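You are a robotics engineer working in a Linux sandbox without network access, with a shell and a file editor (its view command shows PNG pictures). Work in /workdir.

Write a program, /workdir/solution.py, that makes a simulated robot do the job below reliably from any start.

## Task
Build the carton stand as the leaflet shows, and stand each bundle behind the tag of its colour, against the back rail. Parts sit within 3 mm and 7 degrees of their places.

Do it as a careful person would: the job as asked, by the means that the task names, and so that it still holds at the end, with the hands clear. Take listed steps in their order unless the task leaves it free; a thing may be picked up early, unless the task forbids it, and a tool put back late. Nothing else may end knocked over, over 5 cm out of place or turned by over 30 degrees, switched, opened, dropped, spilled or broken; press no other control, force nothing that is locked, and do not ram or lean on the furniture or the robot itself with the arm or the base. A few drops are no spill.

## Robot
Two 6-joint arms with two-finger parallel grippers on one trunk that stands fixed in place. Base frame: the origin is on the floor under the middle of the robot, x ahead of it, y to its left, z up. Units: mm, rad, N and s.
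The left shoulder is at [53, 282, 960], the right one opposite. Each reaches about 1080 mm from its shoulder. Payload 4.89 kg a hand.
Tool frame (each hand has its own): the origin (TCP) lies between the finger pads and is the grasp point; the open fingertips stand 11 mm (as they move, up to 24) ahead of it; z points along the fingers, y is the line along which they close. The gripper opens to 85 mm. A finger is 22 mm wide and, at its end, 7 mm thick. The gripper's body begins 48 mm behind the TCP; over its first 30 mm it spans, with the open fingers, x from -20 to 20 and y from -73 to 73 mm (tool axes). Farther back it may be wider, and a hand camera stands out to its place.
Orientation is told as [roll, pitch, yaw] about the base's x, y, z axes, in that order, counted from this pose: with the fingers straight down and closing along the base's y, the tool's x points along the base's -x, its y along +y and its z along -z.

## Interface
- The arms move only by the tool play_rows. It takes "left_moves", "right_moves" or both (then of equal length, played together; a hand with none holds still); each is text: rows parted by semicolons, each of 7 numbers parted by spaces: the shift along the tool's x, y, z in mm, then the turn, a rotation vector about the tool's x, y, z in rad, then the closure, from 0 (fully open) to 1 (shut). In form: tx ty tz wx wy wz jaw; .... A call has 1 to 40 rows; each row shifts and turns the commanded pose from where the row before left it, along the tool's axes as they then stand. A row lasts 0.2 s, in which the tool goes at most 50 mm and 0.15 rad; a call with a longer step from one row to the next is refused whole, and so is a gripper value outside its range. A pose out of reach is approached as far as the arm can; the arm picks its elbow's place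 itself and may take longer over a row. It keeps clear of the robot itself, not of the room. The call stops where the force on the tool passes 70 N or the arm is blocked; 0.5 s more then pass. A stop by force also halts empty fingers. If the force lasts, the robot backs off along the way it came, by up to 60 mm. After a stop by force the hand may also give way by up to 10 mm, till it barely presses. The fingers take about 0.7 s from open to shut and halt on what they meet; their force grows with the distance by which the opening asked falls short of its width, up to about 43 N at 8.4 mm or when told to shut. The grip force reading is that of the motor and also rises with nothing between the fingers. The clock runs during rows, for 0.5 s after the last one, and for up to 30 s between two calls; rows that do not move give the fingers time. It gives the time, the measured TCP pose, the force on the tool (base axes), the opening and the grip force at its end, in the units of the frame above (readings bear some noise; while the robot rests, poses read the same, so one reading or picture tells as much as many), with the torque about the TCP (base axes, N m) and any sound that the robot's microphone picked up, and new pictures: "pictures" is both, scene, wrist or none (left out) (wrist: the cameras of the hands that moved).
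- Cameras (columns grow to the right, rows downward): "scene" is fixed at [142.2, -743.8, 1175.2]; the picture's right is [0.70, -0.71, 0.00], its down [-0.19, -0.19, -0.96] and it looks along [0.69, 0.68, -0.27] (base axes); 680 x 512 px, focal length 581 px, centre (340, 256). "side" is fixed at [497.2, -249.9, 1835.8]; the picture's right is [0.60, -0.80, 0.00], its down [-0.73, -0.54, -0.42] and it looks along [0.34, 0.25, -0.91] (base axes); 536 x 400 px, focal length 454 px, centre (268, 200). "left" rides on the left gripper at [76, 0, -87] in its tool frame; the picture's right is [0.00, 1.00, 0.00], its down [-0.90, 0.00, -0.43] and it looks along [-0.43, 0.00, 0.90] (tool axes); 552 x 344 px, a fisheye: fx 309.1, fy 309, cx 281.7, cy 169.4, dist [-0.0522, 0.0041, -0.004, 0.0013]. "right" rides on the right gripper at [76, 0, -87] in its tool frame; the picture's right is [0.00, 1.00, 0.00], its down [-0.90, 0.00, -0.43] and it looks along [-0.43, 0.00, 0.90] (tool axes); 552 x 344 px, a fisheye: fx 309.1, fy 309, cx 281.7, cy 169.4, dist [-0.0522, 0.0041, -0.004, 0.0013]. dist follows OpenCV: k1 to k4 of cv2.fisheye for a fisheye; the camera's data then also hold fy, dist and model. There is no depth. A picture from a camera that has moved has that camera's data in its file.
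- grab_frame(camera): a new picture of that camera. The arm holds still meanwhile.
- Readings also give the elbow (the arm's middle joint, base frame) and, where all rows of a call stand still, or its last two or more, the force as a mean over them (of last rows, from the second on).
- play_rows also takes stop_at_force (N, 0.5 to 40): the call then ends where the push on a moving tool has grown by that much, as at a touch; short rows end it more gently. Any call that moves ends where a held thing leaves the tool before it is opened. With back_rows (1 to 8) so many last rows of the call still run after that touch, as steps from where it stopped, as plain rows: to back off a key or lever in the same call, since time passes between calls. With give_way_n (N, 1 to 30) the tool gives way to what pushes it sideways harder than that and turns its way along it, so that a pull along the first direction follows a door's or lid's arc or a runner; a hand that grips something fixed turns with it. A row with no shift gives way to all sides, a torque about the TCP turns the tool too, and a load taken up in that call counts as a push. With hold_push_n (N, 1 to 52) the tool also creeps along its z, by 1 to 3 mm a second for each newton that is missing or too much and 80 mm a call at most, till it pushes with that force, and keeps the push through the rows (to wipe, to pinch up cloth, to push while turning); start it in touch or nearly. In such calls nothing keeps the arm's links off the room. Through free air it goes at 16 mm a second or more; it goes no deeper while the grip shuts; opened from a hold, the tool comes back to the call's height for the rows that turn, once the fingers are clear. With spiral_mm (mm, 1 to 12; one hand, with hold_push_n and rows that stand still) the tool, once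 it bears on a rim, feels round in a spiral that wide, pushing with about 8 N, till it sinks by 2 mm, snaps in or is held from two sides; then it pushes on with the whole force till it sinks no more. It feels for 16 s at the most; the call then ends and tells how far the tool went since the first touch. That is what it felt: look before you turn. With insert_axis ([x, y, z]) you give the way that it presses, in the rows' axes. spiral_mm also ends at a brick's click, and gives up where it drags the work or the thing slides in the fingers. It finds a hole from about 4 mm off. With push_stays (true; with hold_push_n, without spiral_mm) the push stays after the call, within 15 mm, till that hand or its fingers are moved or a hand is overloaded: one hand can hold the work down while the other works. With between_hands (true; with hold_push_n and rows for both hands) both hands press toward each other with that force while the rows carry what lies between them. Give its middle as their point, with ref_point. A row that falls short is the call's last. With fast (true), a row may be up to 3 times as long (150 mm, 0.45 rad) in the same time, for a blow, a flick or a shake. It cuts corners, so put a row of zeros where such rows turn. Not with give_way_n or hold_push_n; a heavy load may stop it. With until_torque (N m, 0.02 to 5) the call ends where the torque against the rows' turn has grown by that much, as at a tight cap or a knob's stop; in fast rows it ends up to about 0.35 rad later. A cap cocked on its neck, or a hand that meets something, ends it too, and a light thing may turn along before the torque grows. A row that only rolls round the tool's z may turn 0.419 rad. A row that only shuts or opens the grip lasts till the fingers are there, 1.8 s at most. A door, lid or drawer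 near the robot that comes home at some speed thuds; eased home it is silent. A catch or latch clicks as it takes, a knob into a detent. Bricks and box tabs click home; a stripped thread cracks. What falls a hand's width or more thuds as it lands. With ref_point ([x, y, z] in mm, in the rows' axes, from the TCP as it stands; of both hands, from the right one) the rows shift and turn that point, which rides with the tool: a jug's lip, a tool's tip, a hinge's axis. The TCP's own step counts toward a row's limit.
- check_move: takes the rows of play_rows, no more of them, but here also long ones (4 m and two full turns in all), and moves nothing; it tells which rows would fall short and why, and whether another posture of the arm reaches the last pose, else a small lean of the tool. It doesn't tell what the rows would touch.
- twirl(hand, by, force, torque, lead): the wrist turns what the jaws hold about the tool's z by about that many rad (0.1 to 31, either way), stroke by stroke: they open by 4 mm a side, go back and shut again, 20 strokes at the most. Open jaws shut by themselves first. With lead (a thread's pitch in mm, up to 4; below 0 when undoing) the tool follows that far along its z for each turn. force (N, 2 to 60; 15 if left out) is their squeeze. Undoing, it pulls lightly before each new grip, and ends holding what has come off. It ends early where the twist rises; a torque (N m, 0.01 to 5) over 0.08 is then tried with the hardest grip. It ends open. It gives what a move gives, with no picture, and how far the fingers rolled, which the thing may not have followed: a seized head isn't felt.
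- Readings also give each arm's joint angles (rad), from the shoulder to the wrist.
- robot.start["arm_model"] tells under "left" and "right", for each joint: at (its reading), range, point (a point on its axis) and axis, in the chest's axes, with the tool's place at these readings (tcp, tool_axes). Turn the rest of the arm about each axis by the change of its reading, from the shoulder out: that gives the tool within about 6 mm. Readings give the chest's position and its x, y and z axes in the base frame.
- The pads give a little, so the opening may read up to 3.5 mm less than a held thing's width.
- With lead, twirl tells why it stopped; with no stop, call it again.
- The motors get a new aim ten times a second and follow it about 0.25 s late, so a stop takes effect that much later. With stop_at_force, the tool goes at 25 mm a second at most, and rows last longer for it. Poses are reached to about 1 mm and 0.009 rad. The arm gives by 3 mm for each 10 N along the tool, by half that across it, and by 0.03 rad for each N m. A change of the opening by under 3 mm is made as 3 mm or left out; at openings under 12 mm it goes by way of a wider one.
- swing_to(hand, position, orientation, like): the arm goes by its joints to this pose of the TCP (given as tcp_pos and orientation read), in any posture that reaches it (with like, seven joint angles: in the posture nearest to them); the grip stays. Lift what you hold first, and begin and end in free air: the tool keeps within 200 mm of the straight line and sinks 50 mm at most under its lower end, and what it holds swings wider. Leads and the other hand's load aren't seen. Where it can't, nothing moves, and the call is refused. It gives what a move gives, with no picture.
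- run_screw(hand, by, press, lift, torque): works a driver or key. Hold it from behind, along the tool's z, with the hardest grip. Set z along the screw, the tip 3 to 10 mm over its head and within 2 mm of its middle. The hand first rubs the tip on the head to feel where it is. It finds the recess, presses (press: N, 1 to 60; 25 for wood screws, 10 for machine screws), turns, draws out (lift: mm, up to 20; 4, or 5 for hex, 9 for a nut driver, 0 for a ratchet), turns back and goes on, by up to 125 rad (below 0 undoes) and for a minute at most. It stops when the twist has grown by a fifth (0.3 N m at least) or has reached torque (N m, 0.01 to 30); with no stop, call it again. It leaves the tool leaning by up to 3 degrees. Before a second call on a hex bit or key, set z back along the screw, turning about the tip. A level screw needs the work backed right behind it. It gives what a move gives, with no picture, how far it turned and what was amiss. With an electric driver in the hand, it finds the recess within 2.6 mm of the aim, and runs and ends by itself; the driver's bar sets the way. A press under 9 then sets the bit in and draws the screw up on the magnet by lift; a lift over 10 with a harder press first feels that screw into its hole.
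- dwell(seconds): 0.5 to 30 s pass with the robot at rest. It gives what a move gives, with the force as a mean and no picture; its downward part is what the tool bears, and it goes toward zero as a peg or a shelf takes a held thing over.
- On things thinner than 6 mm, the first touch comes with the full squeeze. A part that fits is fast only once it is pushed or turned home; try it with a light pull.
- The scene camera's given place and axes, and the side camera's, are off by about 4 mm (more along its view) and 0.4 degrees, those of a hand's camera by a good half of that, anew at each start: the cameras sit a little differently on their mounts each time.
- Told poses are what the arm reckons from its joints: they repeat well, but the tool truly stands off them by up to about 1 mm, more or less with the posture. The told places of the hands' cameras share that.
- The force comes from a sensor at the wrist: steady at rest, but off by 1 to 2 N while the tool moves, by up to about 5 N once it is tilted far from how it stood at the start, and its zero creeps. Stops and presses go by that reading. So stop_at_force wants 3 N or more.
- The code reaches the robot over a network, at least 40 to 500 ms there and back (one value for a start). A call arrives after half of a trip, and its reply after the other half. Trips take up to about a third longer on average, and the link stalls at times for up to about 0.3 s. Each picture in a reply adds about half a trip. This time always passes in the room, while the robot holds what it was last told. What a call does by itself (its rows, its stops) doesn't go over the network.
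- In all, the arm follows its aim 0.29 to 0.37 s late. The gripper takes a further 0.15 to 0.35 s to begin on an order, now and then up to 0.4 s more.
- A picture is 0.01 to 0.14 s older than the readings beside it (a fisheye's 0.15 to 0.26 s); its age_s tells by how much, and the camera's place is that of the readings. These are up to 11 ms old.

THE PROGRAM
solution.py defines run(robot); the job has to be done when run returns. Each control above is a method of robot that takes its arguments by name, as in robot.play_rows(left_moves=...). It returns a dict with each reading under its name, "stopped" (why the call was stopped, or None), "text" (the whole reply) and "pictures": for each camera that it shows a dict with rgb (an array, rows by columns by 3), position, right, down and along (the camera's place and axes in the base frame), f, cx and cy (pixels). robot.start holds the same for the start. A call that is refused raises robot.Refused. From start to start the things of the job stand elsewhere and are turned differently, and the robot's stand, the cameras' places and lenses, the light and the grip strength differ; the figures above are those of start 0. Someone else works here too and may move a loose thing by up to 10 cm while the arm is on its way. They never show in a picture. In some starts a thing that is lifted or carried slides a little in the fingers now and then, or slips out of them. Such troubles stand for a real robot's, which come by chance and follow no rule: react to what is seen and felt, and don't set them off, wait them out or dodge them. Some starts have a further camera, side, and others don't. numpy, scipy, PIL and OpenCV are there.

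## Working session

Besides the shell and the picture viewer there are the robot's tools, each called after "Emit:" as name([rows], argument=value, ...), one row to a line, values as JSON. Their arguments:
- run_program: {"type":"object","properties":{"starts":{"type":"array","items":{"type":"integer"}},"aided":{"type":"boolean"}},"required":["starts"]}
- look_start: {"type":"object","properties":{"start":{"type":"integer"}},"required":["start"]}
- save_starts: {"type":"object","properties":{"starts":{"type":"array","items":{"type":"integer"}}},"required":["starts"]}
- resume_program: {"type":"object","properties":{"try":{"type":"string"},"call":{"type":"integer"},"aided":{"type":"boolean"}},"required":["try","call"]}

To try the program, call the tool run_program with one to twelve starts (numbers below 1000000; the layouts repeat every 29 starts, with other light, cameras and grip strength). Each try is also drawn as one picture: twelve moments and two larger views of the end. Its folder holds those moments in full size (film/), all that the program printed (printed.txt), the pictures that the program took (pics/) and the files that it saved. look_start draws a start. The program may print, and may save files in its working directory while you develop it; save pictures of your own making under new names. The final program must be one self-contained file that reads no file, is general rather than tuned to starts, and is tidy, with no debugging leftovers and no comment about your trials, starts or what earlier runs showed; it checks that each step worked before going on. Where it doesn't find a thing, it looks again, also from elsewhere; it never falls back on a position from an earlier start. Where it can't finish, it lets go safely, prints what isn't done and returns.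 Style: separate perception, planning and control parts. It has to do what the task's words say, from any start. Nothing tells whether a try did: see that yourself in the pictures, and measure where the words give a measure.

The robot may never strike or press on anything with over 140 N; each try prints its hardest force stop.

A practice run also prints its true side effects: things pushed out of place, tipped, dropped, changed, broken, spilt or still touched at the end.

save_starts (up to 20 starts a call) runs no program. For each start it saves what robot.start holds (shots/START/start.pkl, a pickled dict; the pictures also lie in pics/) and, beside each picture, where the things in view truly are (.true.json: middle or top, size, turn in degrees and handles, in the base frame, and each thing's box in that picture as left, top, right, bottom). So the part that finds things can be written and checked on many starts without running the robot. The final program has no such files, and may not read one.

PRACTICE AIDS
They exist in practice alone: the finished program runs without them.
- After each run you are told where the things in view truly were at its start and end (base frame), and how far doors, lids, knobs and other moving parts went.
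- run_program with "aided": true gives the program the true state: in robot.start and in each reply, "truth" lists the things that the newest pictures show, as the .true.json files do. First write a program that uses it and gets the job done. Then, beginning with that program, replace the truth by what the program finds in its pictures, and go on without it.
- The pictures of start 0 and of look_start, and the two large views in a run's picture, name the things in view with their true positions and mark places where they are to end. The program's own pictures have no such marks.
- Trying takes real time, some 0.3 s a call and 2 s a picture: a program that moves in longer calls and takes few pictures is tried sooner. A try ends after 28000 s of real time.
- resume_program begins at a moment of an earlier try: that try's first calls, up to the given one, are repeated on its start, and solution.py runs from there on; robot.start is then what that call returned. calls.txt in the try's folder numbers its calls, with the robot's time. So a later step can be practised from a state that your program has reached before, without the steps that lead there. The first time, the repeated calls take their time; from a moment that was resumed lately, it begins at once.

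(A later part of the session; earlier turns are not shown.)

Emit:
run_program(starts=[3,4,6,7])

```text
start 3: the program ran to its end; ended at 624 s after 289 calls; force stops 0; side effects: none; picture: runs/014_start3/film.png
truly, at the start (base frame, mm): stand base middle [801.0, -32.0, 778.0], turned -89.0 degrees; wire hoop middle [817.0, 329.0, 805.0], turned -89.0 degrees; wire hoop middle [817.0, 284.0, 805.0], turned -89.0 degrees; wire hoop middle [818.0, 239.0, 805.0], turned -89.0 degrees; wire hoop middle [818.0, 194.0, 805.0], turned -89.0 degrees; wire hoop middle [819.0, 149.0, 805.0], turned -89.0 degrees; back rail middle [636.0, -33.0, 772.0], turned -89.0 degrees; green size tag middle [688.0, 204.0, 787.0], turned -89.0 degrees; green-banded bundle middle [793.0, -273.0, 808.0], turned -89.0 degrees; blue size tag middle [687.0, 332.0, 787.0], turned -89.0 degrees; blue-banded bundle middle [794.0, -405.0, 813.0], turned -89.0 degrees; orange size tag middle [689.0, 140.0, 787.0], turned -89.0 degrees; orange-banded bundle middle [792.0, -207.0, 819.0], turned -89.0 degrees; red size tag middle [688.0, 268.0, 787.0], turned -89.0 degrees; red-banded bundle middle [793.0, -339.0, 826.0], turned -89.0 degrees; tag holder middle [688.0, 236.0, 767.0], turned -89.0 degrees
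truly, at the end (base frame, mm): stand base middle [801.0, -32.0, 778.0], turned -89.0 degrees; wire hoop middle [824.0, 75.0, 803.0], turned -89.0 degrees; wire hoop middle [825.0, 23.0, 803.0], turned -89.0 degrees; wire hoop middle [826.0, -30.0, 803.0], turned -90.0 degrees; wire hoop middle [826.0, -84.0, 803.0], turned -90.0 degrees; wire hoop middle [826.0, -136.0, 803.0], turned -89.0 degrees; back rail middle [913.0, -30.0, 794.0], turned -89.0 degrees; green size tag middle [694.0, 46.0, 785.0], turned -90.0 degrees; green-banded bundle middle [841.0, 47.0, 830.0], turned -90.0 degrees; blue size tag middle [695.0, -7.0, 785.0], turned -90.0 degrees; blue-banded bundle middle [831.0, -5.0, 835.0], turned -90.0 degrees; orange size tag middle [695.0, -58.0, 785.0], turned -90.0 degrees; orange-banded bundle middle [822.0, -58.0, 841.0], turned -90.0 degrees; red size tag middle [695.0, -111.0, 785.0], turned -90.0 degrees; red-banded bundle middle [812.0, -109.0, 848.0], turned -90.0 degrees; tag holder middle [688.0, 236.0, 767.0], turned -89.0 degrees
The stand is built, and each bundle stands behind its tag against the back rail.
[289] END cpu 46 clock 624

start 4: the program ran to its end; ended at 967 s after 439 calls; force stops 0; side effects: none; picture: runs/014_start4/film.png
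truly, at the start (base frame, mm): stand base middle [893.0, -82.0, 778.0], turned -89.0 degrees; wire hoop middle [906.0, 279.0, 805.0], turned -89.0 degrees; wire hoop middle [906.0, 234.0, 805.0], turned -89.0 degrees; wire hoop middle [907.0, 189.0, 805.0], turned -89.0 degrees; wire hoop middle [908.0, 144.0, 805.0], turned -89.0 degrees; wire hoop middle [909.0, 99.0, 805.0], turned -89.0 degrees; back rail middle [728.0, -85.0, 772.0], turned -89.0 degrees; green size tag middle [778.0, 153.0, 787.0], turned -89.0 degrees; green-banded bundle middle [888.0, -323.0, 808.0], turned -89.0 degrees; blue size tag middle [775.0, 281.0, 787.0], turned -89.0 degrees; blue-banded bundle middle [891.0, -455.0, 813.0], turned -89.0 degrees; orange size tag middle [780.0, 89.0, 787.0], turned -89.0 degrees; orange-banded bundle middle [887.0, -257.0, 819.0], turned -89.0 degrees; red size tag middle [777.0, 217.0, 787.0], turned -89.0 degrees; red-banded bundle middle [890.0, -389.0, 826.0], turned -89.0 degrees; tag holder middle [778.0, 185.0, 767.0], turned -89.0 degrees
truly, at the end (base frame, mm): stand base middle [893.0, -82.0, 778.0], turned -89.0 degrees; wire hoop middle [916.0, 23.0, 803.0], turned -89.0 degrees; wire hoop middle [918.0, -30.0, 803.0], turned -89.0 degrees; wire hoop middle [918.0, -81.0, 803.0], turned -89.0 degrees; wire hoop middle [919.0, -134.0, 803.0], turned -89.0 degrees; wire hoop middle [921.0, -185.0, 803.0], turned -89.0 degrees; back rail middle [1006.0, -80.0, 794.0], turned -89.0 degrees; green size tag middle [786.0, -6.0, 785.0], turned -89.0 degrees; green-banded bundle middle [932.0, -2.0, 830.0], turned -89.0 degrees; blue size tag middle [786.0, -58.0, 785.0], turned -89.0 degrees; blue-banded bundle middle [922.0, -55.0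, 835.0], turned -89.0 degrees; orange size tag middle [788.0, -110.0, 785.0], turned -89.0 degrees; orange-banded bundle middle [915.0, -107.0, 841.0], turned -89.0 degrees; red size tag middle [789.0, -162.0, 785.0], turned -89.0 degrees; red-banded bundle middle [906.0, -159.0, 848.0], turned -89.0 degrees
truly, parts that move: flat sock carton first long base flap turns from 90 (shut) to 0 (open) degrees: 0 at the start, 0 to 0 on the way, 0 at the end
[293] NONE cpu 4.1
Looking again: no hand can take the hoop 1 to its place.
[305] NONE cpu 4.1
Looking again: no hand can take the hoop 1 to its place.
[317] NONE cpu 4.1
Looking again: no hand can take the hoop 1 to its place.
[329] NONE cpu 4.0
Looking again: no hand can take the hoop 1 to its place.
[341] NONE cpu 3.9
Looking again: no hand can take the hoop 1 to its place.
[353] NONE cpu 4.2
Looking again: no hand can take the hoop 1 to its place.
[365] NONE cpu 4.1
Looking again: no hand can take the hoop 1 to its place.
[377] NONE cpu 4.2
Looking again: no hand can take the hoop 1 to its place.
[389] NONE cpu 4.1
Looking again: no hand can take the hoop 1 to its place.
[401] NONE cpu 4.1
Looking again: no hand can take the hoop 1 to its place.
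[413] NONE cpu 4.0
Looking again: no hand can take the hoop 1 to its place.
[425] NONE cpu 4.2
Looking again: no hand can take the hoop 1 to its place.
[437] NONE cpu 8.0
Looking again: no hand can take the hoop 1 to its place.
Not done: hoop 1, hoop 5.
[439] END cpu 117 clock 967

start 6: the program ran to its end; ended at 799 s after 290 calls; force stops 0; side effects: none; picture: runs/014_start6/film.png
truly, at the start (base frame, mm): stand base middle [785.0, -70.0, 778.0], turned -90.0 degrees; wire hoop middle [805.0, 290.0, 805.0], turned -90.0 degrees; wire hoop middle [805.0, 245.0, 805.0], turned -90.0 degrees; wire hoop middle [805.0, 200.0, 805.0], turned -90.0 degrees; wire hoop middle [805.0, 155.0, 805.0], turned -90.0 degrees; wire hoop middle [805.0, 110.0, 805.0], turned -90.0 degrees; back rail middle [620.0, -70.0, 772.0], turned -90.0 degrees; green size tag middle [675.0, 167.0, 787.0], turned -90.0 degrees; green-banded bundle middle [775.0, -311.0, 808.0], turned -90.0 degrees; blue size tag middle [675.0, 295.0, 787.0], turned -90.0 degrees; blue-banded bundle middle [775.0, -443.0, 813.0], turned -90.0 degrees; orange size tag middle [675.0, 103.0, 787.0], turned -90.0 degrees; orange-banded bundle middle [775.0, -245.0, 819.0], turned -90.0 degrees; red size tag middle [675.0, 231.0, 787.0], turned -90.0 degrees; red-banded bundle middle [775.0, -377.0, 826.0], turned -90.0 degrees; tag holder middle [675.0, 199.0, 767.0], turned -90.0 degrees
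truly, at the end (base frame, mm): stand base middle [785.0, -70.0, 778.0], turned -90.0 degrees; wire hoop middle [811.0, 33.0, 803.0], turned -90.0 degrees; wire hoop middle [811.0, -16.0, 803.0], turned -90.0 degrees; wire hoop middle [811.0, -71.0, 803.0], turned -90.0 degrees; wire hoop middle [811.0, -124.0, 803.0], turned -90.0 degrees; wire hoop middle [811.0, -173.0, 803.0], turned -90.0 degrees; back rail middle [898.0, -70.0, 794.0], turned -90.0 degrees; green size tag middle [680.0, 8.0, 785.0], turned -90.0 degrees; green-banded bundle middle [826.0, 8.0, 830.0], turned -90.0 degrees; blue size tag middle [680.0, -45.0, 785.0], turned -90.0 degrees; blue-banded bundle middle [816.0, -45.0, 835.0], turned -90.0 degrees; orange size tag middle [680.0, -96.0, 785.0], turned -90.0 degrees; orange-banded bundle middle [806.0, -96.0, 841.0], turned -90.0 degrees; red size tag middle [680.0, -148.0, 785.0], turned -90.0 degrees; red-banded bundle middle [796.0, -148.0, 848.0], turned -90.0 degrees; tag holder middle [675.0, 199.0, 767.0], turned -90.0 degrees
The stand is built, and each bundle stands behind its tag against the back rail.
[290] END cpu 42 clock 799

start 7: the program ran to its end; ended at 726 s after 298 calls; force stops 0; side effects: none; picture: runs/014_start7/film.png
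truly, at the start (base frame, mm): stand base middle [804.0, 26.0, 778.0], turned -88.0 degrees; wire hoop middle [812.0, 386.0, 805.0], turned -88.0 degrees; wire hoop middle [814.0, 341.0, 805.0], turned -88.0 degrees; wire hoop middle [815.0, 296.0, 805.0], turned -88.0 degrees; wire hoop middle [816.0, 251.0, 805.0], turned -88.0 degrees; wire hoop middle [818.0, 206.0, 805.0], turned -88.0 degrees; back rail middle [639.0, 20.0, 772.0], turned -88.0 degrees; green size tag middle [686.0, 259.0, 787.0], turned -88.0 degrees; green-banded bundle middle [802.0, -216.0, 808.0], turned -88.0 degrees; blue size tag middle [682.0, 387.0, 787.0], turned -88.0 degrees; blue-banded bundle middle [806.0, -347.0, 813.0], turned -88.0 degrees; orange size tag middle [688.0, 195.0, 787.0], turned -88.0 degrees; orange-banded bundle middle [800.0, -150.0, 819.0], turned -88.0 degrees; red size tag middle [684.0, 323.0, 787.0], turned -88.0 degrees; red-banded bundle middle [804.0, -281.0, 826.0], turned -88.0 degrees; tag holder middle [685.0, 291.0, 767.0], turned -88.0 degrees
truly, at the end (base frame, mm): stand base middle [804.0, 26.0, 778.0], turned -88.0 degrees; wire hoop middle [826.0, 133.0, 803.0], turned -88.0 degrees; wire hoop middle [828.0, 81.0, 803.0], turned -88.0 degrees; wire hoop middle [829.0, 28.0, 803.0], turned -88.0 degrees; wire hoop middle [831.0, -25.0, 803.0], turned -88.0 degrees; wire hoop middle [833.0, -79.0, 803.0], turned -88.0 degrees; back rail middle [917.0, 29.0, 794.0], turned -88.0 degrees; green size tag middle [696.0, 100.0, 785.0], turned -88.0 degrees; green-banded bundle middle [842.0, 105.0, 830.0], turned -88.0 degrees; blue size tag middle [697.0, 48.0, 785.0], turned -88.0 degrees; blue-banded bundle middle [833.0, 52.0, 835.0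], turned -88.0 degrees; orange size tag middle [698.0, -3.0, 785.0], turned -88.0 degrees; orange-banded bundle middle [826.0, 1.0, 841.0], turned -88.0 degrees; red size tag middle [701.0, -56.0, 785.0], turned -88.0 degrees; red-banded bundle middle [818.0, -52.0, 848.0], turned -88.0 degrees; tag holder middle [686.0, 291.0, 767.0], turned -88.0 degrees
truly, parts that move: flat sock carton first long base flap turns from 90 (shut) to 0 (open) degrees: 0 at the start, 0 to 0 on the way, 0 at the end
[185] REPLAN orange tag
The stand is built, and each bundle stands behind its tag against the back rail.
[298] END cpu 41 clock 726
```

```bash
cd /workdir && grep "SEAT" runs/014_start4/log.txt | cut -c1-100; awk '/^\[293/' runs/014_start4/log.txt | cut -c1-170 | head -60; grep -h -A4 -B8 REPLAN runs/014_start7/log.txt | cut -c1-190
```

```text
[ 54   130s] SEAT hoop 4 [ 0.31  0.18 -0.66 -0.14 -0.14  0.07] base [893.08 -81.16 781.05   0.     0
[ 72   172s] SEAT hoop 5 [-0.13 -0.45 -0.66 -0.16 -0.11 -0.17] base [893.01 -81.11 781.05   0.    -0
[ 90   214s] SEAT hoop 3 [-0.12  0.14 -0.54  0.05  0.16 -0.05] base [893.22 -81.73 781.05   0.     0
[107   250s] SEAT hoop 1 [ 0.36 -0.32 -0.6   0.01  0.03 -0.06] base [892.95 -81.78 781.05   0.     0
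[124   282s] SEAT hoop 2 [-0.57  0.05  0.23 -0.1  -0.05 -0.18] base [893.17 -81.96 781.05   0.     0
[141   321s] SEAT back rail [ 0.41 -0.27  0.33  0.07 -0.19 -0.02] base [893.17 -81.45 781.05   0.   
[157   356s] SEAT green tag [ 0.21  0.24  0.02  0.   -0.15  0.  ] base [893.08 -81.87 781.05  -0.   
[174   396s] SEAT blue tag [-0.14  0.16  0.05  0.03 -0.24 -0.15] base [893.38 -81.81 781.05  -0.    
[191   437s] SEAT orange tag [0.1  0.19 0.01 0.02 0.03 0.31] base [893.26 -81.46 781.05   0.    -0. 
[208   480s] SEAT red tag [ 0.03 -0.17  0.    0.13 -0.3  -0.27] base [893.26 -81.66 781.05  -0.    -
[226   526s] SEAT orange bundle [ 0.49  0.1   0.18 -0.11 -0.04 -0.11] base [893.24 -81.35 781.05   0
[243   562s] SEAT red bundle [ 0.37  0.24  0.32 -0.11  0.05 -0.07] base [893.18 -81.28 781.05  -0.  
[261   606s] SEAT green bundle [-0.36  0.28  0.43 -0.17 -0.05 -0.12] base [893.18 -81.28 781.05  -0.
[280   659s] SEAT blue bundle [-0.81 -0.2   0.07  0.02 -0.11 -0.13] base [893.37 -81.21 781.05  -0. 
[293   679s]    fit base yellow [285, 291, 289, 283] sup 0.89 n 1949 moved [-0.22 -0.25  0.01  0.02  0.03 -0.01] to [893.15 -81.46 781.05]
[293   679s]    fit hoop dark [287, 291, 293, 289] sup 0.71 n 77 moved [-2.8  -2.87 -0.01  0.05 -0.02 -2.43] to [914.65 -32.15 760.44]
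[293   679s]    fit hoop dark [287, 291, 293, 289] sup 0.68 n 78 moved [ 2.17 -2.12  0.07  0.7  -4.35 -2.2 ] to [919.62 -31.4  760.52]
[293   679s]    fit hoop dark [283, 289, 293, 291] sup 0.68 n 241 moved [-0.   -0.3  -0.01  0.03 -0.03 -0.01] to [915.44  22.76 761.27]
[293   679s]    fit hoop dark [283, 289, 293, 291] sup 0.67 n 233 moved [-0.22 -0.32 -0.92 -0.   -0.06  0.06] to [915.23  22.74 760.36]
[293   679s]    fit hoop dark [283, 289, 293, 291] sup 0.65 n 235 moved [ 0.28 -0.26 -1.67  0.09 -0.5   0.13] to [915.72  22.81 759.61]
[293   679s]    fit hoop dark [287, 291, 293, 289] sup 1.00 n 8 moved [ 0.04  0.01  0.01  0.    0.   -0.03] to [918.06 -80.8  760.52]
[293   679s]    fit hoop dark [291, 293, 287, 285] sup 0.83 n 118 moved [-0.1   0.2  -0.01 -0.01  0.    0.02] to [ 920.48 -184.53  760.38]
[293   679s]    fit hoop dark [291, 293, 287, 285] sup 0.83 n 118 moved [-0.02  0.39 -0.14 -0.03  0.02  0.02] to [ 920.56 -184.34  760.25]
[293   679s]    fit hoop dark [291, 293, 287, 285] sup 0.83 n 120 moved [-0.38 -0.19 -0.8  -0.74  0.57  0.07] to [ 920.2  -184.92  759.59]
[293   679s]    fit hoop dark [289, 291, 293, 283] sup 0.94 n 18 moved [ 0.02 -0.04  0.01  0.01  0.   -0.19] to [ 919.11 -133.43  760.39]
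[293   679s]    fit rail grey [283, 289, 285, 291] sup 0.81 n 39 moved [ 0.02  0.07  0.08 -0.02 -0.    0.19] to [1005.56  -79.37  781.46]
[293   679s]    fit rail grey [283, 289, 285, 291] sup 0.81 n 39 moved [-0.14  0.22  0.23 -0.02 -0.01  0.32] to [1005.4   -79.21  781.6 ]
[293   679s]    fit rail grey [283, 289, 285, 291] sup 0.79 n 43 moved [ 0.04 -0.4   0.43 -0.35 -0.66 -0.1 ] to [1005.58  -79.83  781.81]
[293   679s]    fit tag green [293, 291, 283, 289] sup 0.93 n 224 moved [-0.08 -0.11  0.01  0.    0.01 -0.19] to [785.7   -5.51 761.08]
[293   679s]    fit tag blue [291, 293, 283, 289] sup 0.96 n 203 moved [-0.1  -0.36  0.17  0.01  0.02 -0.13] to [786.4  -57.83 761.27]
[293   679s]    fit tag orange [285, 287, 289, 283] sup 0.98 n 217 moved [-0.14  0.04  0.22 -0.01  0.02 -0.1 ] to [ 787.66 -109.4   761.28]
[293   679s]    fit tag red [287, 285, 289, 283] sup 0.95 n 168 moved [-0.14  0.25  0.11  0.    0.02 -0.  ] to [ 788.66 -161.53  761.16]
[293   679s]    fit bundle green [289, 283, 293, 291] sup 0.80 n 257 moved [-0.14  0.08 -0.13  0.02 -0.01 -0.09] to [931.54  -2.29 781.36]
[293   679s]    fit bundle green [289, 283, 293, 291] sup 0.80 n 257 moved [-0.21  0.15 -0.17  0.05 -0.   -0.1 ] to [931.47  -2.23 781.32]
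[293   679s]    fit bundle green [289, 283, 293, 291] sup 0.80 n 256 moved [-0.23  0.21 -0.22  0.11  0.03 -0.11] to [931.45  -2.16 781.26]
[293   679s]    fit bundle blue [289, 283, 293, 291] sup 1.00 n 216 moved [-0.18  0.2   0.07 -0.01  0.05 -0.14] to [922.12 -54.87 781.19]
[293   679s]    fit bundle orange [291, 293, 283, 289] sup 0.93 n 241 moved [-0.02 -0.07 -0.1   0.02 -0.02 -0.07] to [ 914.65 -107.    781.13]
[293   679s]    fit bundle red [287, 289, 283, 285] sup 0.98 n 420 moved [ 0.05  0.11  0.04  0.02 -0.04  0.12] to [ 905.66 -158.87  781.42]
[293   679s] PART base [893.15 -81.46 781.05   0.     0.     1.17]  
[293   679s] PART hoop 1 [914.65 -32.15 760.44   0.06   0.01  -1.31] seat 
[293   679s] PART hoop 2 [915.44  23.07 761.28  -0.1   -0.05   1.  ] seat OK
[293   679s] PART hoop 3 [918.03 -80.82 760.51   0.05   0.16   1.12] seat OK
[293   679s] PART hoop 4 [ 920.58 -184.74  760.39   -0.14   -0.14    1.24] seat OK
[293   679s] PART hoop 5 [ 919.09 -133.39  760.38   -0.16   -0.11    1.01] seat OK
[293   679s] PART back rail [1005.54  -79.43  781.38    0.07   -0.19    1.15] seat OK
[293   679s] PART green tag [785.78  -5.4  761.07   0.    -0.15   1.18] seat OK
[293   679s] PART blue tag [786.5  -57.47 761.1    0.03  -0.24   1.03] seat OK
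[293   679s] PART orange tag [ 787.8  -109.44  761.06    0.02    0.03    1.48] seat OK
[293   679s] PART red tag [ 788.8  -161.78  761.05    0.14   -0.3     0.91] seat OK
[293   679s] PART green bundle [931.68  -2.37 781.48  -0.16  -0.05   1.06] seat OK
[293   679s] PART blue bundle [922.3  -55.06 781.12   0.02  -0.11   1.04] seat OK
[293   679s] PART orange bundle [ 914.66 -106.93  781.23   -0.11   -0.04    1.06] seat OK
[293   679s] PART red bundle [ 905.61 -158.99  781.37   -0.11    0.05    1.1 ] seat OK
[293   679s] NONE cpu 4.1
[293   679s] TROUBLE no hand can take the hoop 1 to its place
[181   434s]    play right 8 {'stop_at_force': 15} at [689.2 187.7 846.5] err [ 0.05  0.19  0.4   0.   -0.11  0.08] F [-0.4  0.5 -0.2] gap 6.1 31.5  
[181   434s] PUT  orange tag    right cost  1.5 site [ 0.  0. 41.] w 6 tilt  0 roll  -69 str 658 room 9.0 open 24 lean 0 cpu 0.0
[182   438s]    play right 18  at [698.8  -3.8 854.2] err [-0.27  0.03  0.1   0.   -0.11  0.24] F [-0.3  0.3  0. ] gap 6.1 31.6  
[183   443s]    play left 13  at [609.8  79.4 926.4] err [ 0.39  0.03 -0.3  -0.02  0.19 -0.19] F [ 2.   0.9 -0.2] gap 24.0 0.1  
[185   443s]    fit base yellow [184, 185] sup 0.88 n 883 moved [ 0.07 -0.    0.16 -0.06  0.05 -0.05] to [804.2   25.77 780.01]
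[185   443s]    fit tag orange [184, 185] sup 0.38 n 101 moved [ 0.35  0.24  0.05 -0.15 -0.1   0.02] to [699.36  -3.85 800.2 ]
[185   443s]    fit base yellow [184, 185] sup 0.90 n 867 moved [-0.01 -0.04  0.25 -0.08  0.07 -0.04] to [804.12  25.73 780.11]
[185   443s]    fit tag orange [184, 185] sup 0.99 n 81 moved [ 0.2   7.25  0.02 -1.09 -0.11  0.04] to [699.21   3.16 800.18]
[185   443s] REPLAN orange tag
[185   443s] PUT  orange tag    right cost  1.6 site [ 0.  0. 41.] w 6 tilt  1 roll  -70 str 652 room 8.6 open 24 lean 0 cpu 0.0
[186   445s]    play right 2  at [699.  -11.4 854.2] err [ 0.01  0.59 -0.15  0.07  0.15 -0.19] F [-0.3  1.4 -0.3] gap 6.1 31.5  
[188   445s]    fit base yellow [187, 188] sup 0.92 n 871 moved [-0.03  0.13  0.16 -0.06  0.05  0.02] to [804.09  25.86 780.01]
[188   445s]    fit tag orange [187, 188] sup 0.99 n 81 moved [ 0.28 -0.11  0.28  0.16 -0.06  0.04] to [699.22  -3.26 799.99]
```

```bash
cd /workdir && wc -l src/*.py && cat src/a_geometry.py src/b_kit.py src/c_robot.py
```

```text
   159 src/a_geometry.py
   183 src/b_kit.py
   155 src/c_robot.py
   600 src/d_perception.py
   451 src/e_planning.py
   108 src/f_control.py
   312 src/g_job.py
  1968 total
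"""Builds the carton stand as its leaflet shows and stands the four bundles in it.

The parts of the program, in order:
  geometry    poses, boxes, the kit as the leaflet gives it, the arm and the hand
  perception  finds the parts in the hand cameras' pictures and fits their shapes to the edges
  planning    chooses grasps, viewpoints and paths that are in reach and keep clear
  control     plays the planned motions on the robot
  job         takes the leaflet's steps in order and checks each one
Units are mm, rad and N. A pose is a 4 x 4 matrix in the robot's base frame.
"""
import itertools
from collections import namedtuple
from contextlib import suppress
from functools import lru_cache

import cv2
import numpy as np
from scipy.ndimage import distance_transform_edt
from scipy.spatial.transform import Rotation

# ======================================================================================
# Geometry
# ======================================================================================

X, Y, Z = np.eye(3)
DEG = np.pi / 180
HANDS = ("left", "right")


def unit(v):
    return v / (np.linalg.norm(v, axis=-1, keepdims=True) + 1e-12)


def dot(a, b):
    return (a * b).sum(-1)


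def turn(rotvec):
    return cv2.Rodrigues(np.asarray(rotvec, float))[0]


def rotvec_of(rotation):
    return Rotation.from_matrix(rotation).as_rotvec()


def pose(position=(0, 0, 0), rotation=np.eye(3)):
    matrix = np.eye(4)
    matrix[:3, :3], matrix[:3, 3] = rotation, position
    return matrix


def inverse(a):
    return pose(-a[:3, :3].T @ a[:3, 3], a[:3, :3].T)


def apply(a, points):
    return np.asarray(points, float) @ a[:3, :3].T + a[:3, 3]


def shifted(a, shift):
    return pose(a[:3, 3] + shift, a[:3, :3])


def nudged(a, twist):
    """The pose shifted by twist[:3] and turned about its own origin by twist[3:]."""
    return pose(a[:3, 3] + twist[:3], turn(twist[3:]) @ a[:3, :3])


def twist_between(a, b):
    return np.r_[b[:3, 3] - a[:3, 3], rotvec_of(b[:3, :3] @ a[:3, :3].T)]


def gap_between(a, b):
    """The distance and the angle between two poses."""
    twist = twist_between(a, b)
    return np.linalg.norm(twist[:3]), np.linalg.norm(twist[3:])


def close(a, b, distance, angle):
    return bool(np.all(np.less(gap_between(a, b), (distance, angle))))


def between(a, b, share):
    return nudged(a, share * twist_between(a, b))


def frame(y_axis, z_axis):
    """The rotation with this z axis whose y axis lies nearest to the given one."""
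    x_axis = unit(np.cross(y_axis, z_axis))
    return np.column_stack([x_axis, np.cross(unit(z_axis), x_axis), unit(z_axis)])


class Boxes:
    """A set of oriented boxes."""

    def __init__(self, centres=(), halves=(), axes=None):
        self.centres = np.array(centres, float).reshape(-1, 3)
        self.halves = np.array(halves, float).reshape(-1, 3)
        self.axes = np.tile(np.eye(3), (len(self.centres), 1, 1)) if axes is None else axes

    @staticmethod
    def spanning(*spans):
        """Boxes along the axes, each given as (x0, x1, y0, y1, z0, z1)."""
        spans = np.array(spans, float).reshape(-1, 3, 2)
        return Boxes(spans.mean(2), abs(spans[..., 1] - spans[..., 0]) / 2)

    @staticmethod
    def bar(a, b, across, width, thickness):
        """One box from a to b, of this width along the direction across."""
        a, b = np.array(a, float), np.array(b, float)
        halves = [thickness / 2, width / 2, np.linalg.norm(b - a) / 2]
        return Boxes((a + b) / 2, halves, frame(across, b - a)[None])

    @staticmethod
    def joined(sets):
        sets = [Boxes(), *sets]
        return Boxes(*(np.concatenate([getattr(s, name) for s in sets]) for name in ("centres", "halves", "axes")))

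    def at(self, where):
        return Boxes(apply(where, self.centres), self.halves, where[:3, :3] @ self.axes)

    def grown(self, by):
        return Boxes(self.centres, self.halves + by, self.axes)

    def only(self, keep):
        return Boxes(self.centres[keep], self.halves[keep], self.axes[keep])

    def corners(self):
        signs = np.array(list(itertools.product((-1, 1), repeat=3)))
        return self.centres[:, None] + (signs * self.halves[:, None]) @ self.axes.transpose(0, 2, 1)

    def extents(self):
        return np.einsum("bij,bj->bi", abs(self.axes), self.halves)

    def hides(self, eye, points):
        """Which points have a box between them and the eye."""
        low, high = np.vstack([points, eye]).min(0), np.vstack([points, eye]).max(0)
        extents = self.extents()
        near = self.only(((self.centres + extents > low) & (self.centres - extents < high)).all(1))
        start = (eye - near.centres)[:, None] @ near.axes
        way = (points - eye) @ near.axes + 1e-9
        first, second = (-near.halves[:, None] - start) / way, (near.halves[:, None] - start) / way
        enter, leave = np.minimum(first, second).max(2), np.maximum(first, second).min(2)
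        return ((enter < leave) & (enter < 1) & (leave > 0)).any(0)

    def distance_to(self, other, enough=25.0):
        """The least gap between these boxes and the other's along a separating axis; below 0 they overlap."""
        apart = abs(self.centres[:, None] - other.centres) - self.extents()[:, None] - other.extents()
        i, j = np.nonzero(apart.max(2, initial=-np.inf) < enough)
        if not len(i):
            return enough
        a, b = self.axes[i].transpose(0, 2, 1), other.axes[j].transpose(0, 2, 1)
        crossed = np.cross(a[:, :, None], b[:, None]).reshape(-1, 9, 3)
        axes = unit(np.concatenate([a, b, crossed], 1) + 1e-6 * Z).transpose(0, 2, 1)
        gaps = (abs((other.centres[j] - self.centres[i])[:, None] @ axes)
                - self.halves[i, None] @ abs(a @ axes) - other.halves[j, None] @ abs(b @ axes))
        return min(enough, gaps.max(2).min())


# ---- The kit -------------------------------------------------------------------------
# Each part's origin is the middle of its foot, the base's the middle of its top. As built,
# x points from the tags to the back rail, y to the left and z up.

BASE_HALF, BASE_THICKNESS = 125.0, 22.0
HOLE_ROWS, HOLE_COLUMNS, HOLE_RADIUS, HOLE_DEPTH = (-20.0, 70.0), (104.0, 52.0, 0.0, -52.0, -104.0), 3.4, 20.0
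SLOT_ROW, SLOT_HALF, SLOT_DEPTH = -106.0, (3.5, 17.5), 20.0
PIN_ROW, PIN_OFFSET, PIN_RADIUS, PIN_HEIGHT = 112.0, 80.0, 4.0, 18.0
HOOP_HALF_SPAN, HOOP_BAR, HOOP_BEND, WIRE_RADIUS = 45.0, 83.0, 14.0, 2.8
RAIL_SIZE, RAIL_HOLE_RADIUS = (18.0, 240.0, 28.0), 4.5
TAG_SIZE, TAG_ROUNDING, LETTER_HEIGHT = (6.0, 34.0, 50.0), 3.0, 35.0
BUNDLE_THICKNESS, BAND_AT, BAND_WIDTH = 34.0, 0.28, 22.0
BAYS = {"green": 78.0, "blue": 26.0, "orange": -26.0, "red": -78.0}
BUNDLE_SIZES = {"green": (125.0, 100.0), "blue": (145.0, 110.0), "orange": (165.0, 122.0), "red": (185.0, 136.0)}
ENTRY_DEPTH = {"hoop": HOLE_DEPTH, "rail": PIN_HEIGHT, "tag": SLOT_DEPTH, "bundle": 0.0}
HOLDER_FLOOR = 4.0  # over the board: where hoops and tags stand in their holders
HOLDER_PIECES = {"hoop": (-65, 65, -25, 25, -HOLDER_FLOOR, 20), "tag": (-24, 24, -32, 32, -HOLDER_FLOOR, 14)}
TOLERANCE = (2.2, 5.5 * DEG)
TALLEST = 160.0  # nothing of the kit stands higher over the board

FLAT, WIRE, TIP = range(3)


class Shape:
    """What a part looks like: boxes for its body, and points on the edges that a camera can see."""

    def __init__(self, kind, tint, boxes):
        self.kind, self.tint, self.boxes = kind, tint, boxes
        self.faces, self.wires, self._samples = [], [], []

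    def _edge(self, point, along, outward, normal=(0, 0, 0), beside=(0, 0, 0), form=FLAT, tint=None, depth=np.inf):
        """An edge point of a face with this normal, which reaches depth back from it and may go on into a face beside."""
        self._samples.append((point, along, outward, normal, beside, form, tint or self.tint, depth))

    def rectangle(self, centre, half_a, half_b, folds=(False, False), opening=False, tint=None, spacing=4.0):
        """A face of the part's tint, or an opening in one; its normal is half_a x half_b.

        folds tells, for the sides at +-half_a and +-half_b, whether the tint goes on round the corner.
        """
        centre, normal = np.array(centre, float), unit(np.cross(half_a, half_b))
        corners = centre + np.array([half_a + half_b, half_a - half_b, -half_a - half_b, half_b - half_a])
        if not opening:
            self.faces.append((corners, normal))
        for out, along, fold in ((half_a, half_b, folds[0]), (half_b, half_a, folds[1])):
            count = max(2, round(2 * np.linalg.norm(along) / spacing))
            for side, step in itertools.product((1, -1), (np.arange(count) + 0.5) * 2 / count - 1):
                outward = side * unit(out)
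                self._edge(centre + side * out + step * along, unit(along), -outward if opening else outward,
                           normal, outward * fold, tint=tint, depth=2 * np.linalg.norm(out))

    def hole(self, centre, radius, normal=Z, tint=None):
        angles = np.arange(10) * 2 * np.pi / 10
        spokes = np.outer(np.cos(angles), X) + np.outer(np.sin(angles), Y)
        for spoke in spokes:
            self._edge(centre + radius * spoke, np.cross(normal, spoke), -spoke, normal, tint=tint, depth=2 * radius)

    def block(self, centre, half, open_along_x=False, spacing=4.0):
        """A box in the part's tint; without its two ends along x it is a band."""
        for axis, side in itertools.product(range(int(open_along_x), 3), (1, -1)):
            a, b = (axis + 1) % 3, (axis + 2) % 3
            folds = tuple(not (open_along_x and k == 0) for k in (a, b))
            self.rectangle(centre + side * half[axis] * np.eye(3)[axis], side * half[a] * np.eye(3)[a],
                           half[b] * np.eye(3)[b], folds, spacing=spacing)

    def wire(self, path, spacing=4.0):
        """A round wire along the path, with round ends."""
        for a, b in zip(path, path[1:]):
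            self.wires.append(np.array([a, b]))
            count = max(1, round(np.linalg.norm(b - a) / spacing))
            for side, step in itertools.product((1, -1), (np.arange(count) + 0.5) / count):
                self._edge(a + step * (b - a), side * unit(b - a), (0, 0, 0), form=WIRE)
        for end, inner in ((path[0], path[1]), (path[-1], path[-2])):
            for _ in range(3):
                self._edge(end, (0, 0, 0), unit(end - inner), form=TIP)

    def round_off(self, is_corner):
        self._samples = [sample for sample in self._samples if not is_corner(sample[0])]

    def finished(self):
        columns = [np.array(column) for column in zip(*self._samples)]
        self.points, self.along, self.outward, self.normals, self.beside, self.forms, self.tints, self.depths = columns
        corners = self.boxes.corners().reshape(-1, 3)
        self.middle = (corners.min(0) + corners.max(0)) / 2
        return self


def standing_box(size):
    return Boxes(Z * size[2] / 2, np.array(size) / 2)


def base_shape():
    pins = [(PIN_ROW - PIN_RADIUS, PIN_ROW + PIN_RADIUS, y - PIN_RADIUS, y + PIN_RADIUS, 0, PIN_HEIGHT)
            for y in (PIN_OFFSET, -PIN_OFFSET)]
    plate = (-BASE_HALF, BASE_HALF, -BASE_HALF, BASE_HALF, -BASE_THICKNESS, 0)
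    shape = Shape("base", "yellow", Boxes.spanning(plate, *pins))
    shape.rectangle((0, 0, 0), BASE_HALF * X, BASE_HALF * Y, spacing=12.0)
    for x, y in itertools.product(HOLE_ROWS, HOLE_COLUMNS):
        shape.hole(np.array([x, y, 0]), HOLE_RADIUS, tint="bright")
    for y in BAYS.values():
        shape.rectangle((SLOT_ROW, y, 0), SLOT_HALF[0] * X, SLOT_HALF[1] * Y, opening=True, tint="bright", spacing=5.0)
    return shape.finished()


def hoop_shape():
    bar, r = HOOP_BAR, WIRE_RADIUS
    half = [np.array([HOOP_HALF_SPAN, 0, 3.0])]
    for angle in np.linspace(0, np.pi / 2, 5):
        half.append(np.array([HOOP_HALF_SPAN - HOOP_BEND * (1 - np.cos(angle)), 0, bar - HOOP_BEND * (1 - np.sin(angle))]))
    path = half + [point * [-1, 1, 1] for point in half[::-1]]
    outline = [path[0] - r * Z, path[1], path[5], path[6], path[10], path[11] - r * Z]
    shape = Shape("hoop", "dark", Boxes.joined(Boxes.bar(a, b, Y, 2 * r, 2 * r) for a, b in zip(outline, outline[1:])))
    shape.wire(path)
    return shape.finished()


def rail_shape():
    shape = Shape("rail", "grey", standing_box(RAIL_SIZE))
    shape.block(Z * RAIL_SIZE[2] / 2, np.array(RAIL_SIZE) / 2, spacing=6.0)
    for y, (z, normal) in itertools.product((PIN_OFFSET, -PIN_OFFSET), ((RAIL_SIZE[2], Z), (0, -Z))):
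        shape.hole(np.array([0, y, z]), RAIL_HOLE_RADIUS, normal, tint="bright")
    return shape.finished()


def tag_shape(colour):
    shape, half = Shape("tag", colour, standing_box(TAG_SIZE)), np.array(TAG_SIZE) / 2
    shape.block(Z * half[2], half, spacing=2.0)
    shape.round_off(lambda point: (abs(point - Z * half[2]) > half - TAG_ROUNDING)[1:].all())
    return shape.finished()


def bundle_shape(colour):
    length, height = BUNDLE_SIZES[colour]
    shape = Shape("bundle", colour, standing_box((length, BUNDLE_THICKNESS, height)))
    for side in (1, -1):
        shape.block(np.array([side * BAND_AT * length, 0, height / 2]),
                    np.array([BAND_WIDTH, BUNDLE_THICKNESS, height]) / 2, open_along_x=True)
    return shape.finished()


class Part:
    """One thing of the kit and where it was last seen."""

    def __init__(self, name, shape, places=()):
        self.name, self.shape, self.kind = name, shape, shape.kind
        self.places = places  # where the leaflet lets it go, in the base's frame
        self.pose = None
        self.seat = None  # its pose in the base's frame, while it sits in one of its places
        self.goal = None  # the place that it is being taken to
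        self.picked_at = None  # its pose when it was last taken up
        self.lost_at = None  # the spot at which it went missing
        self.holder = Boxes()  # the piece of the holder that it stands or stood in

    def boxes(self):
        return self.shape.boxes.at(self.pose)

    def middle(self):
        return apply(self.pose, self.shape.middle)

    def lose(self):
        self.lost_at, self.pose, self.seat = self.middle(), None, None

    def in_place(self):
        """Whether it sits in a place as its holes, slot or bay would have it; what is sunk in may lean by its play."""
        anchor = pose(ENTRY_DEPTH[self.kind] / 2 * Z)
        return self.seat is not None and any(close(self.seat @ anchor, place @ anchor, *TOLERANCE) for place in self.places)


def either_way(position):
    return [pose(position), pose(position, turn(np.pi * Z))]


def kit_parts():
    """The base, and the parts of each further step of the leaflet."""
    hole_pairs = [place for y in HOLE_COLUMNS for place in either_way((np.mean(HOLE_ROWS), y, -HOLE_DEPTH))]
    hoops = [Part(f"hoop {n + 1}", hoop_shape(), hole_pairs) for n in range(len(HOLE_COLUMNS))]
    rail = Part("back rail", rail_shape(), either_way((PIN_ROW, 0, 0)))
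    tags = [Part(f"{colour} tag", tag_shape(colour), either_way((SLOT_ROW, y, -SLOT_DEPTH))) for colour, y in BAYS.items()]
    bundles = [Part(f"{colour} bundle", bundle_shape(colour),
                    either_way((PIN_ROW - (RAIL_SIZE[0] + BUNDLE_SIZES[colour][0]) / 2, y, 0)))
               for colour, y in BAYS.items()]
    return Part("base", base_shape()), hoops, rail, tags, bundles


# ---- The arm and the hand ------------------------------------------------------------

SHOULDERS = {"left": np.array([60.0, 420.0, 960.0]), "right": np.array([60.0, -420.0, 960.0])}
UPPER_ARM, FOREARM, WRIST_LINK, WRIST_TO_TCP = 425.0, 392.0, 100.0, 242.0
WRIST_INSET, FOREARM_INSET = 134.0, 7.0
FINGERS_DOWN = np.diag([-1.0, 1.0, -1.0])
FULL_GAP = 85.0
CAMERA_ON_TOOL = pose((76, 0, -87), np.column_stack([Y, unit(np.array([-0.902, 0, -0.431])),
                                                     unit(np.array([-0.431, 0, 0.902]))]))

Posture = namedtuple("Posture", "stretch bend roll joints")


def posture(hand, tool):
    """How the arm stands, elbow up, for a pose of its tool.

    stretch is the distance that the upper arm and the forearm span, bend the sine of the middle
    wrist joint, roll the last joint's angle, joints the points from the elbow to the gripper.
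    """
    inward = -1.0 if hand == "left" else 1.0
    pointing = tool[:3, 2]
    centre = tool[:3, 3] - WRIST_TO_TCP * pointing - SHOULDERS[hand]
    heading = np.arctan2(centre[1], centre[0]) - inward * np.arcsin(min(1.0, WRIST_INSET / np.hypot(*centre[:2])))
    ahead = np.array([np.cos(heading), np.sin(heading), 0])
    aside = np.array([-ahead[1], ahead[0], 0])
    link = np.array([-pointing[2] * aside[1], pointing[2] * aside[0], pointing[0] * aside[1] - pointing[1] * aside[0]])
    bend = np.linalg.norm(link)
    link = link / (bend + 1e-9)
    wrist = centre - WRIST_LINK * link
    stretch = np.hypot(wrist @ ahead, wrist[2])
    cosine = (stretch ** 2 + UPPER_ARM ** 2 - FOREARM ** 2) / (2 * stretch * UPPER_ARM)
    rise = np.arctan2(wrist[2], wrist @ ahead) + np.arccos(np.clip(cosine, -1, 1))
    elbow = UPPER_ARM * (np.cos(rise) * ahead + np.sin(rise) * Z) + inward * FOREARM_INSET * aside
    joints = [elbow, wrist - inward * (WRIST_INSET - FOREARM_INSET) * aside, wrist, centre, centre + 130 * pointing]
    roll = np.arctan2(link @ tool[:3, 1], -link @ tool[:3, 0])
    return Posture(stretch, bend, roll, np.array(joints) + SHOULDERS[hand])


def arm_boxes(hand, tool):
    joints = posture(hand, tool).joints
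    bars = [Boxes.bar(a - 40 * unit(b - a), b + 40 * unit(b - a), unit(np.cross(b - a, Z + 0.01 * X)), 84, 84)
            for a, b in zip(joints[:3], joints[1:4])]
    return Boxes.joined(bars + [Boxes.spanning((-38, 38, -38, 38, -300, -160)).at(tool)])


def fingertip(gap):
    """How far the fingertips stand ahead of the TCP at this opening."""
    return 24.3 - 57.5 * (1 - np.sqrt(1 - ((gap / 2 - 5.5) / 57.5) ** 2))


@lru_cache(maxsize=None)
def gripper_boxes(gap):
    """The gripper in its tool frame, for an opening in whole mm; the last two boxes are the camera's."""
    tip, inner = fingertip(gap), gap / 2
    elbow_y, elbow_z = np.interp(gap, (0, 43, 85), (57, 62, 63)), np.interp(gap, (0, 43, 85), (-65, -77, -90))
    parts = []
    for s in (1, -1):
        parts += [Boxes.spanning((-11, 11, s * inner, s * (inner + 7.5), tip - 38, tip),
                                 (-10, 10, s * (inner + 7.5), s * (inner + 13.5), tip - 41, tip - 5.5),
                                 (-15, 15, s * (inner + 1), s * (inner + 31), tip - 54, tip - 42)),
                  Boxes.bar((0, s * (inner + 26), tip - 47), (0, s * elbow_y, elbow_z), X, 27, 12),
                  Boxes.bar((0, s * (inner + 8), tip - 52), (0, s * 13, -77), X, 39, 13),
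                  Boxes.bar((0, s * (elbow_y + 6), elbow_z), (0, s * 30, -84), X, 27, 16)]
    parts += [Boxes.spanning((-19, 19, -26, 26, -103, -49), (-19, 19, -42, 42, -103, -70),
                             (-36, 36, -36, 36, -160, -103), (-55, -31, -19, 19, -121, -84)),
              Boxes.bar((38, 0, -123), (70, 0, -109), Y, 16, 9),
              Boxes([0, 0, -12], [20, 13, 13]).at(CAMERA_ON_TOOL)]
    return Boxes.joined(parts)


def body_boxes(hand, tool, gap, with_camera=True):
    gripper = gripper_boxes(round(gap))
    gripper = gripper if with_camera else gripper.only(slice(0, -2))
    return Boxes.joined([gripper.at(tool), arm_boxes(hand, tool)])


# in_hand is the part's pose in the tool frame. site lies in the part, between the pads, its y along the closing
# line. A grip that skims is for a thin part that lies flat: the fingertips go down to what it lies on.
Grip = namedtuple("Grip", "in_hand width site skims cost")


class Arm:
    """Where an arm stands, what it holds and how its camera truly sits on it."""

    def __init__(self, hand):
        self.hand, self.tool, self.gap, self.force = hand, None, FULL_GAP, np.zeros(3)
        self.held, self.grip = None, None
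        self.lens, self.camera_fix = None, np.eye(4)

    def boxes(self, with_camera=True):
        return body_boxes(self.hand, self.tool, self.gap, with_camera)

    def load(self):
        return self.held.shape.boxes.at(self.grip.in_hand) if self.held else Boxes()


# ---- The scene -----------------------------------------------------------------------

class Scene:
    """All that is known of the bench: the parts, the arms and the room that is left alone."""

    def __init__(self):
        self.arms = {hand: Arm(hand) for hand in HANDS}
        self.base, self.hoops, self.rail, self.tags, self.bundles = kit_parts()
        self.parts = [self.base, *self.hoops, self.rail, *self.tags, *self.bundles]
        self.level = None  # the height of the board on which the kit stands
        self.back = 0.0  # how far the kit reaches ahead; the leaflet stands behind it
        self.fence = Boxes()
        self.shunned = []  # (hand, pose of its tool) wherever something went wrong

    def other(self, arm):
        return next(other for other in self.arms.values() if other is not arm)

    def holder_of(self, part):
        return next((arm for arm in self.arms.values() if arm.held is part), None)

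    def located(self):
        return [part for part in self.parts if part.pose is not None]

    def seated(self):
        return [part for part in self.parts if part.seat is not None]

    def missing(self):
        return [part for part in self.parts if part.pose is None]

    def solids(self, without=()):
        return Boxes.joined([part.boxes() for part in self.located() if part not in without]
                            + [part.holder for part in self.parts])

    def set_base(self, where):
        self.base.pose = where
        for part in self.seated():
            part.pose = where @ part.seat

    def shun(self, hand, tool):
        self.shunned.append((hand, tool))

    def aversion(self, hand, tool):
        """A cost for a pose of the tool, by how often something went wrong close to it."""
        return 5 * sum(own == hand and close(tool, bad, 12, 8 * DEG) for own, bad in self.shunned)

    def behind(self, distance):
        """The room that begins this far behind the kit and leans back as the leaflet does."""
        return Boxes.spanning((0, 300, -2000, 2000, 0, 320)).at(pose((self.back + distance, 0, self.level), turn(25 * DEG * Y)))

    def fence_in(self, unsure=False):
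        """Leaves the room over the kit free; if unsure where the parts are, only the room over the tallest."""
        level, sideways = self.level, self.solids().corners()[..., 1]
        self.back = max(self.back, *(part.boxes().corners()[..., 0].max() for part in self.located() if part.picked_at is None))
        ground = Boxes.spanning((0, 2000, -2000, 2000, 0, level + (TALLEST if unsure else 0)),
                                (0, 2000, sideways.max() + 90, 2000, 0, level + TALLEST),
                                (0, 2000, -2000, sideways.min() - 90, 0, level + TALLEST))
        self.fence = Boxes.joined([ground, self.behind(25)])
```

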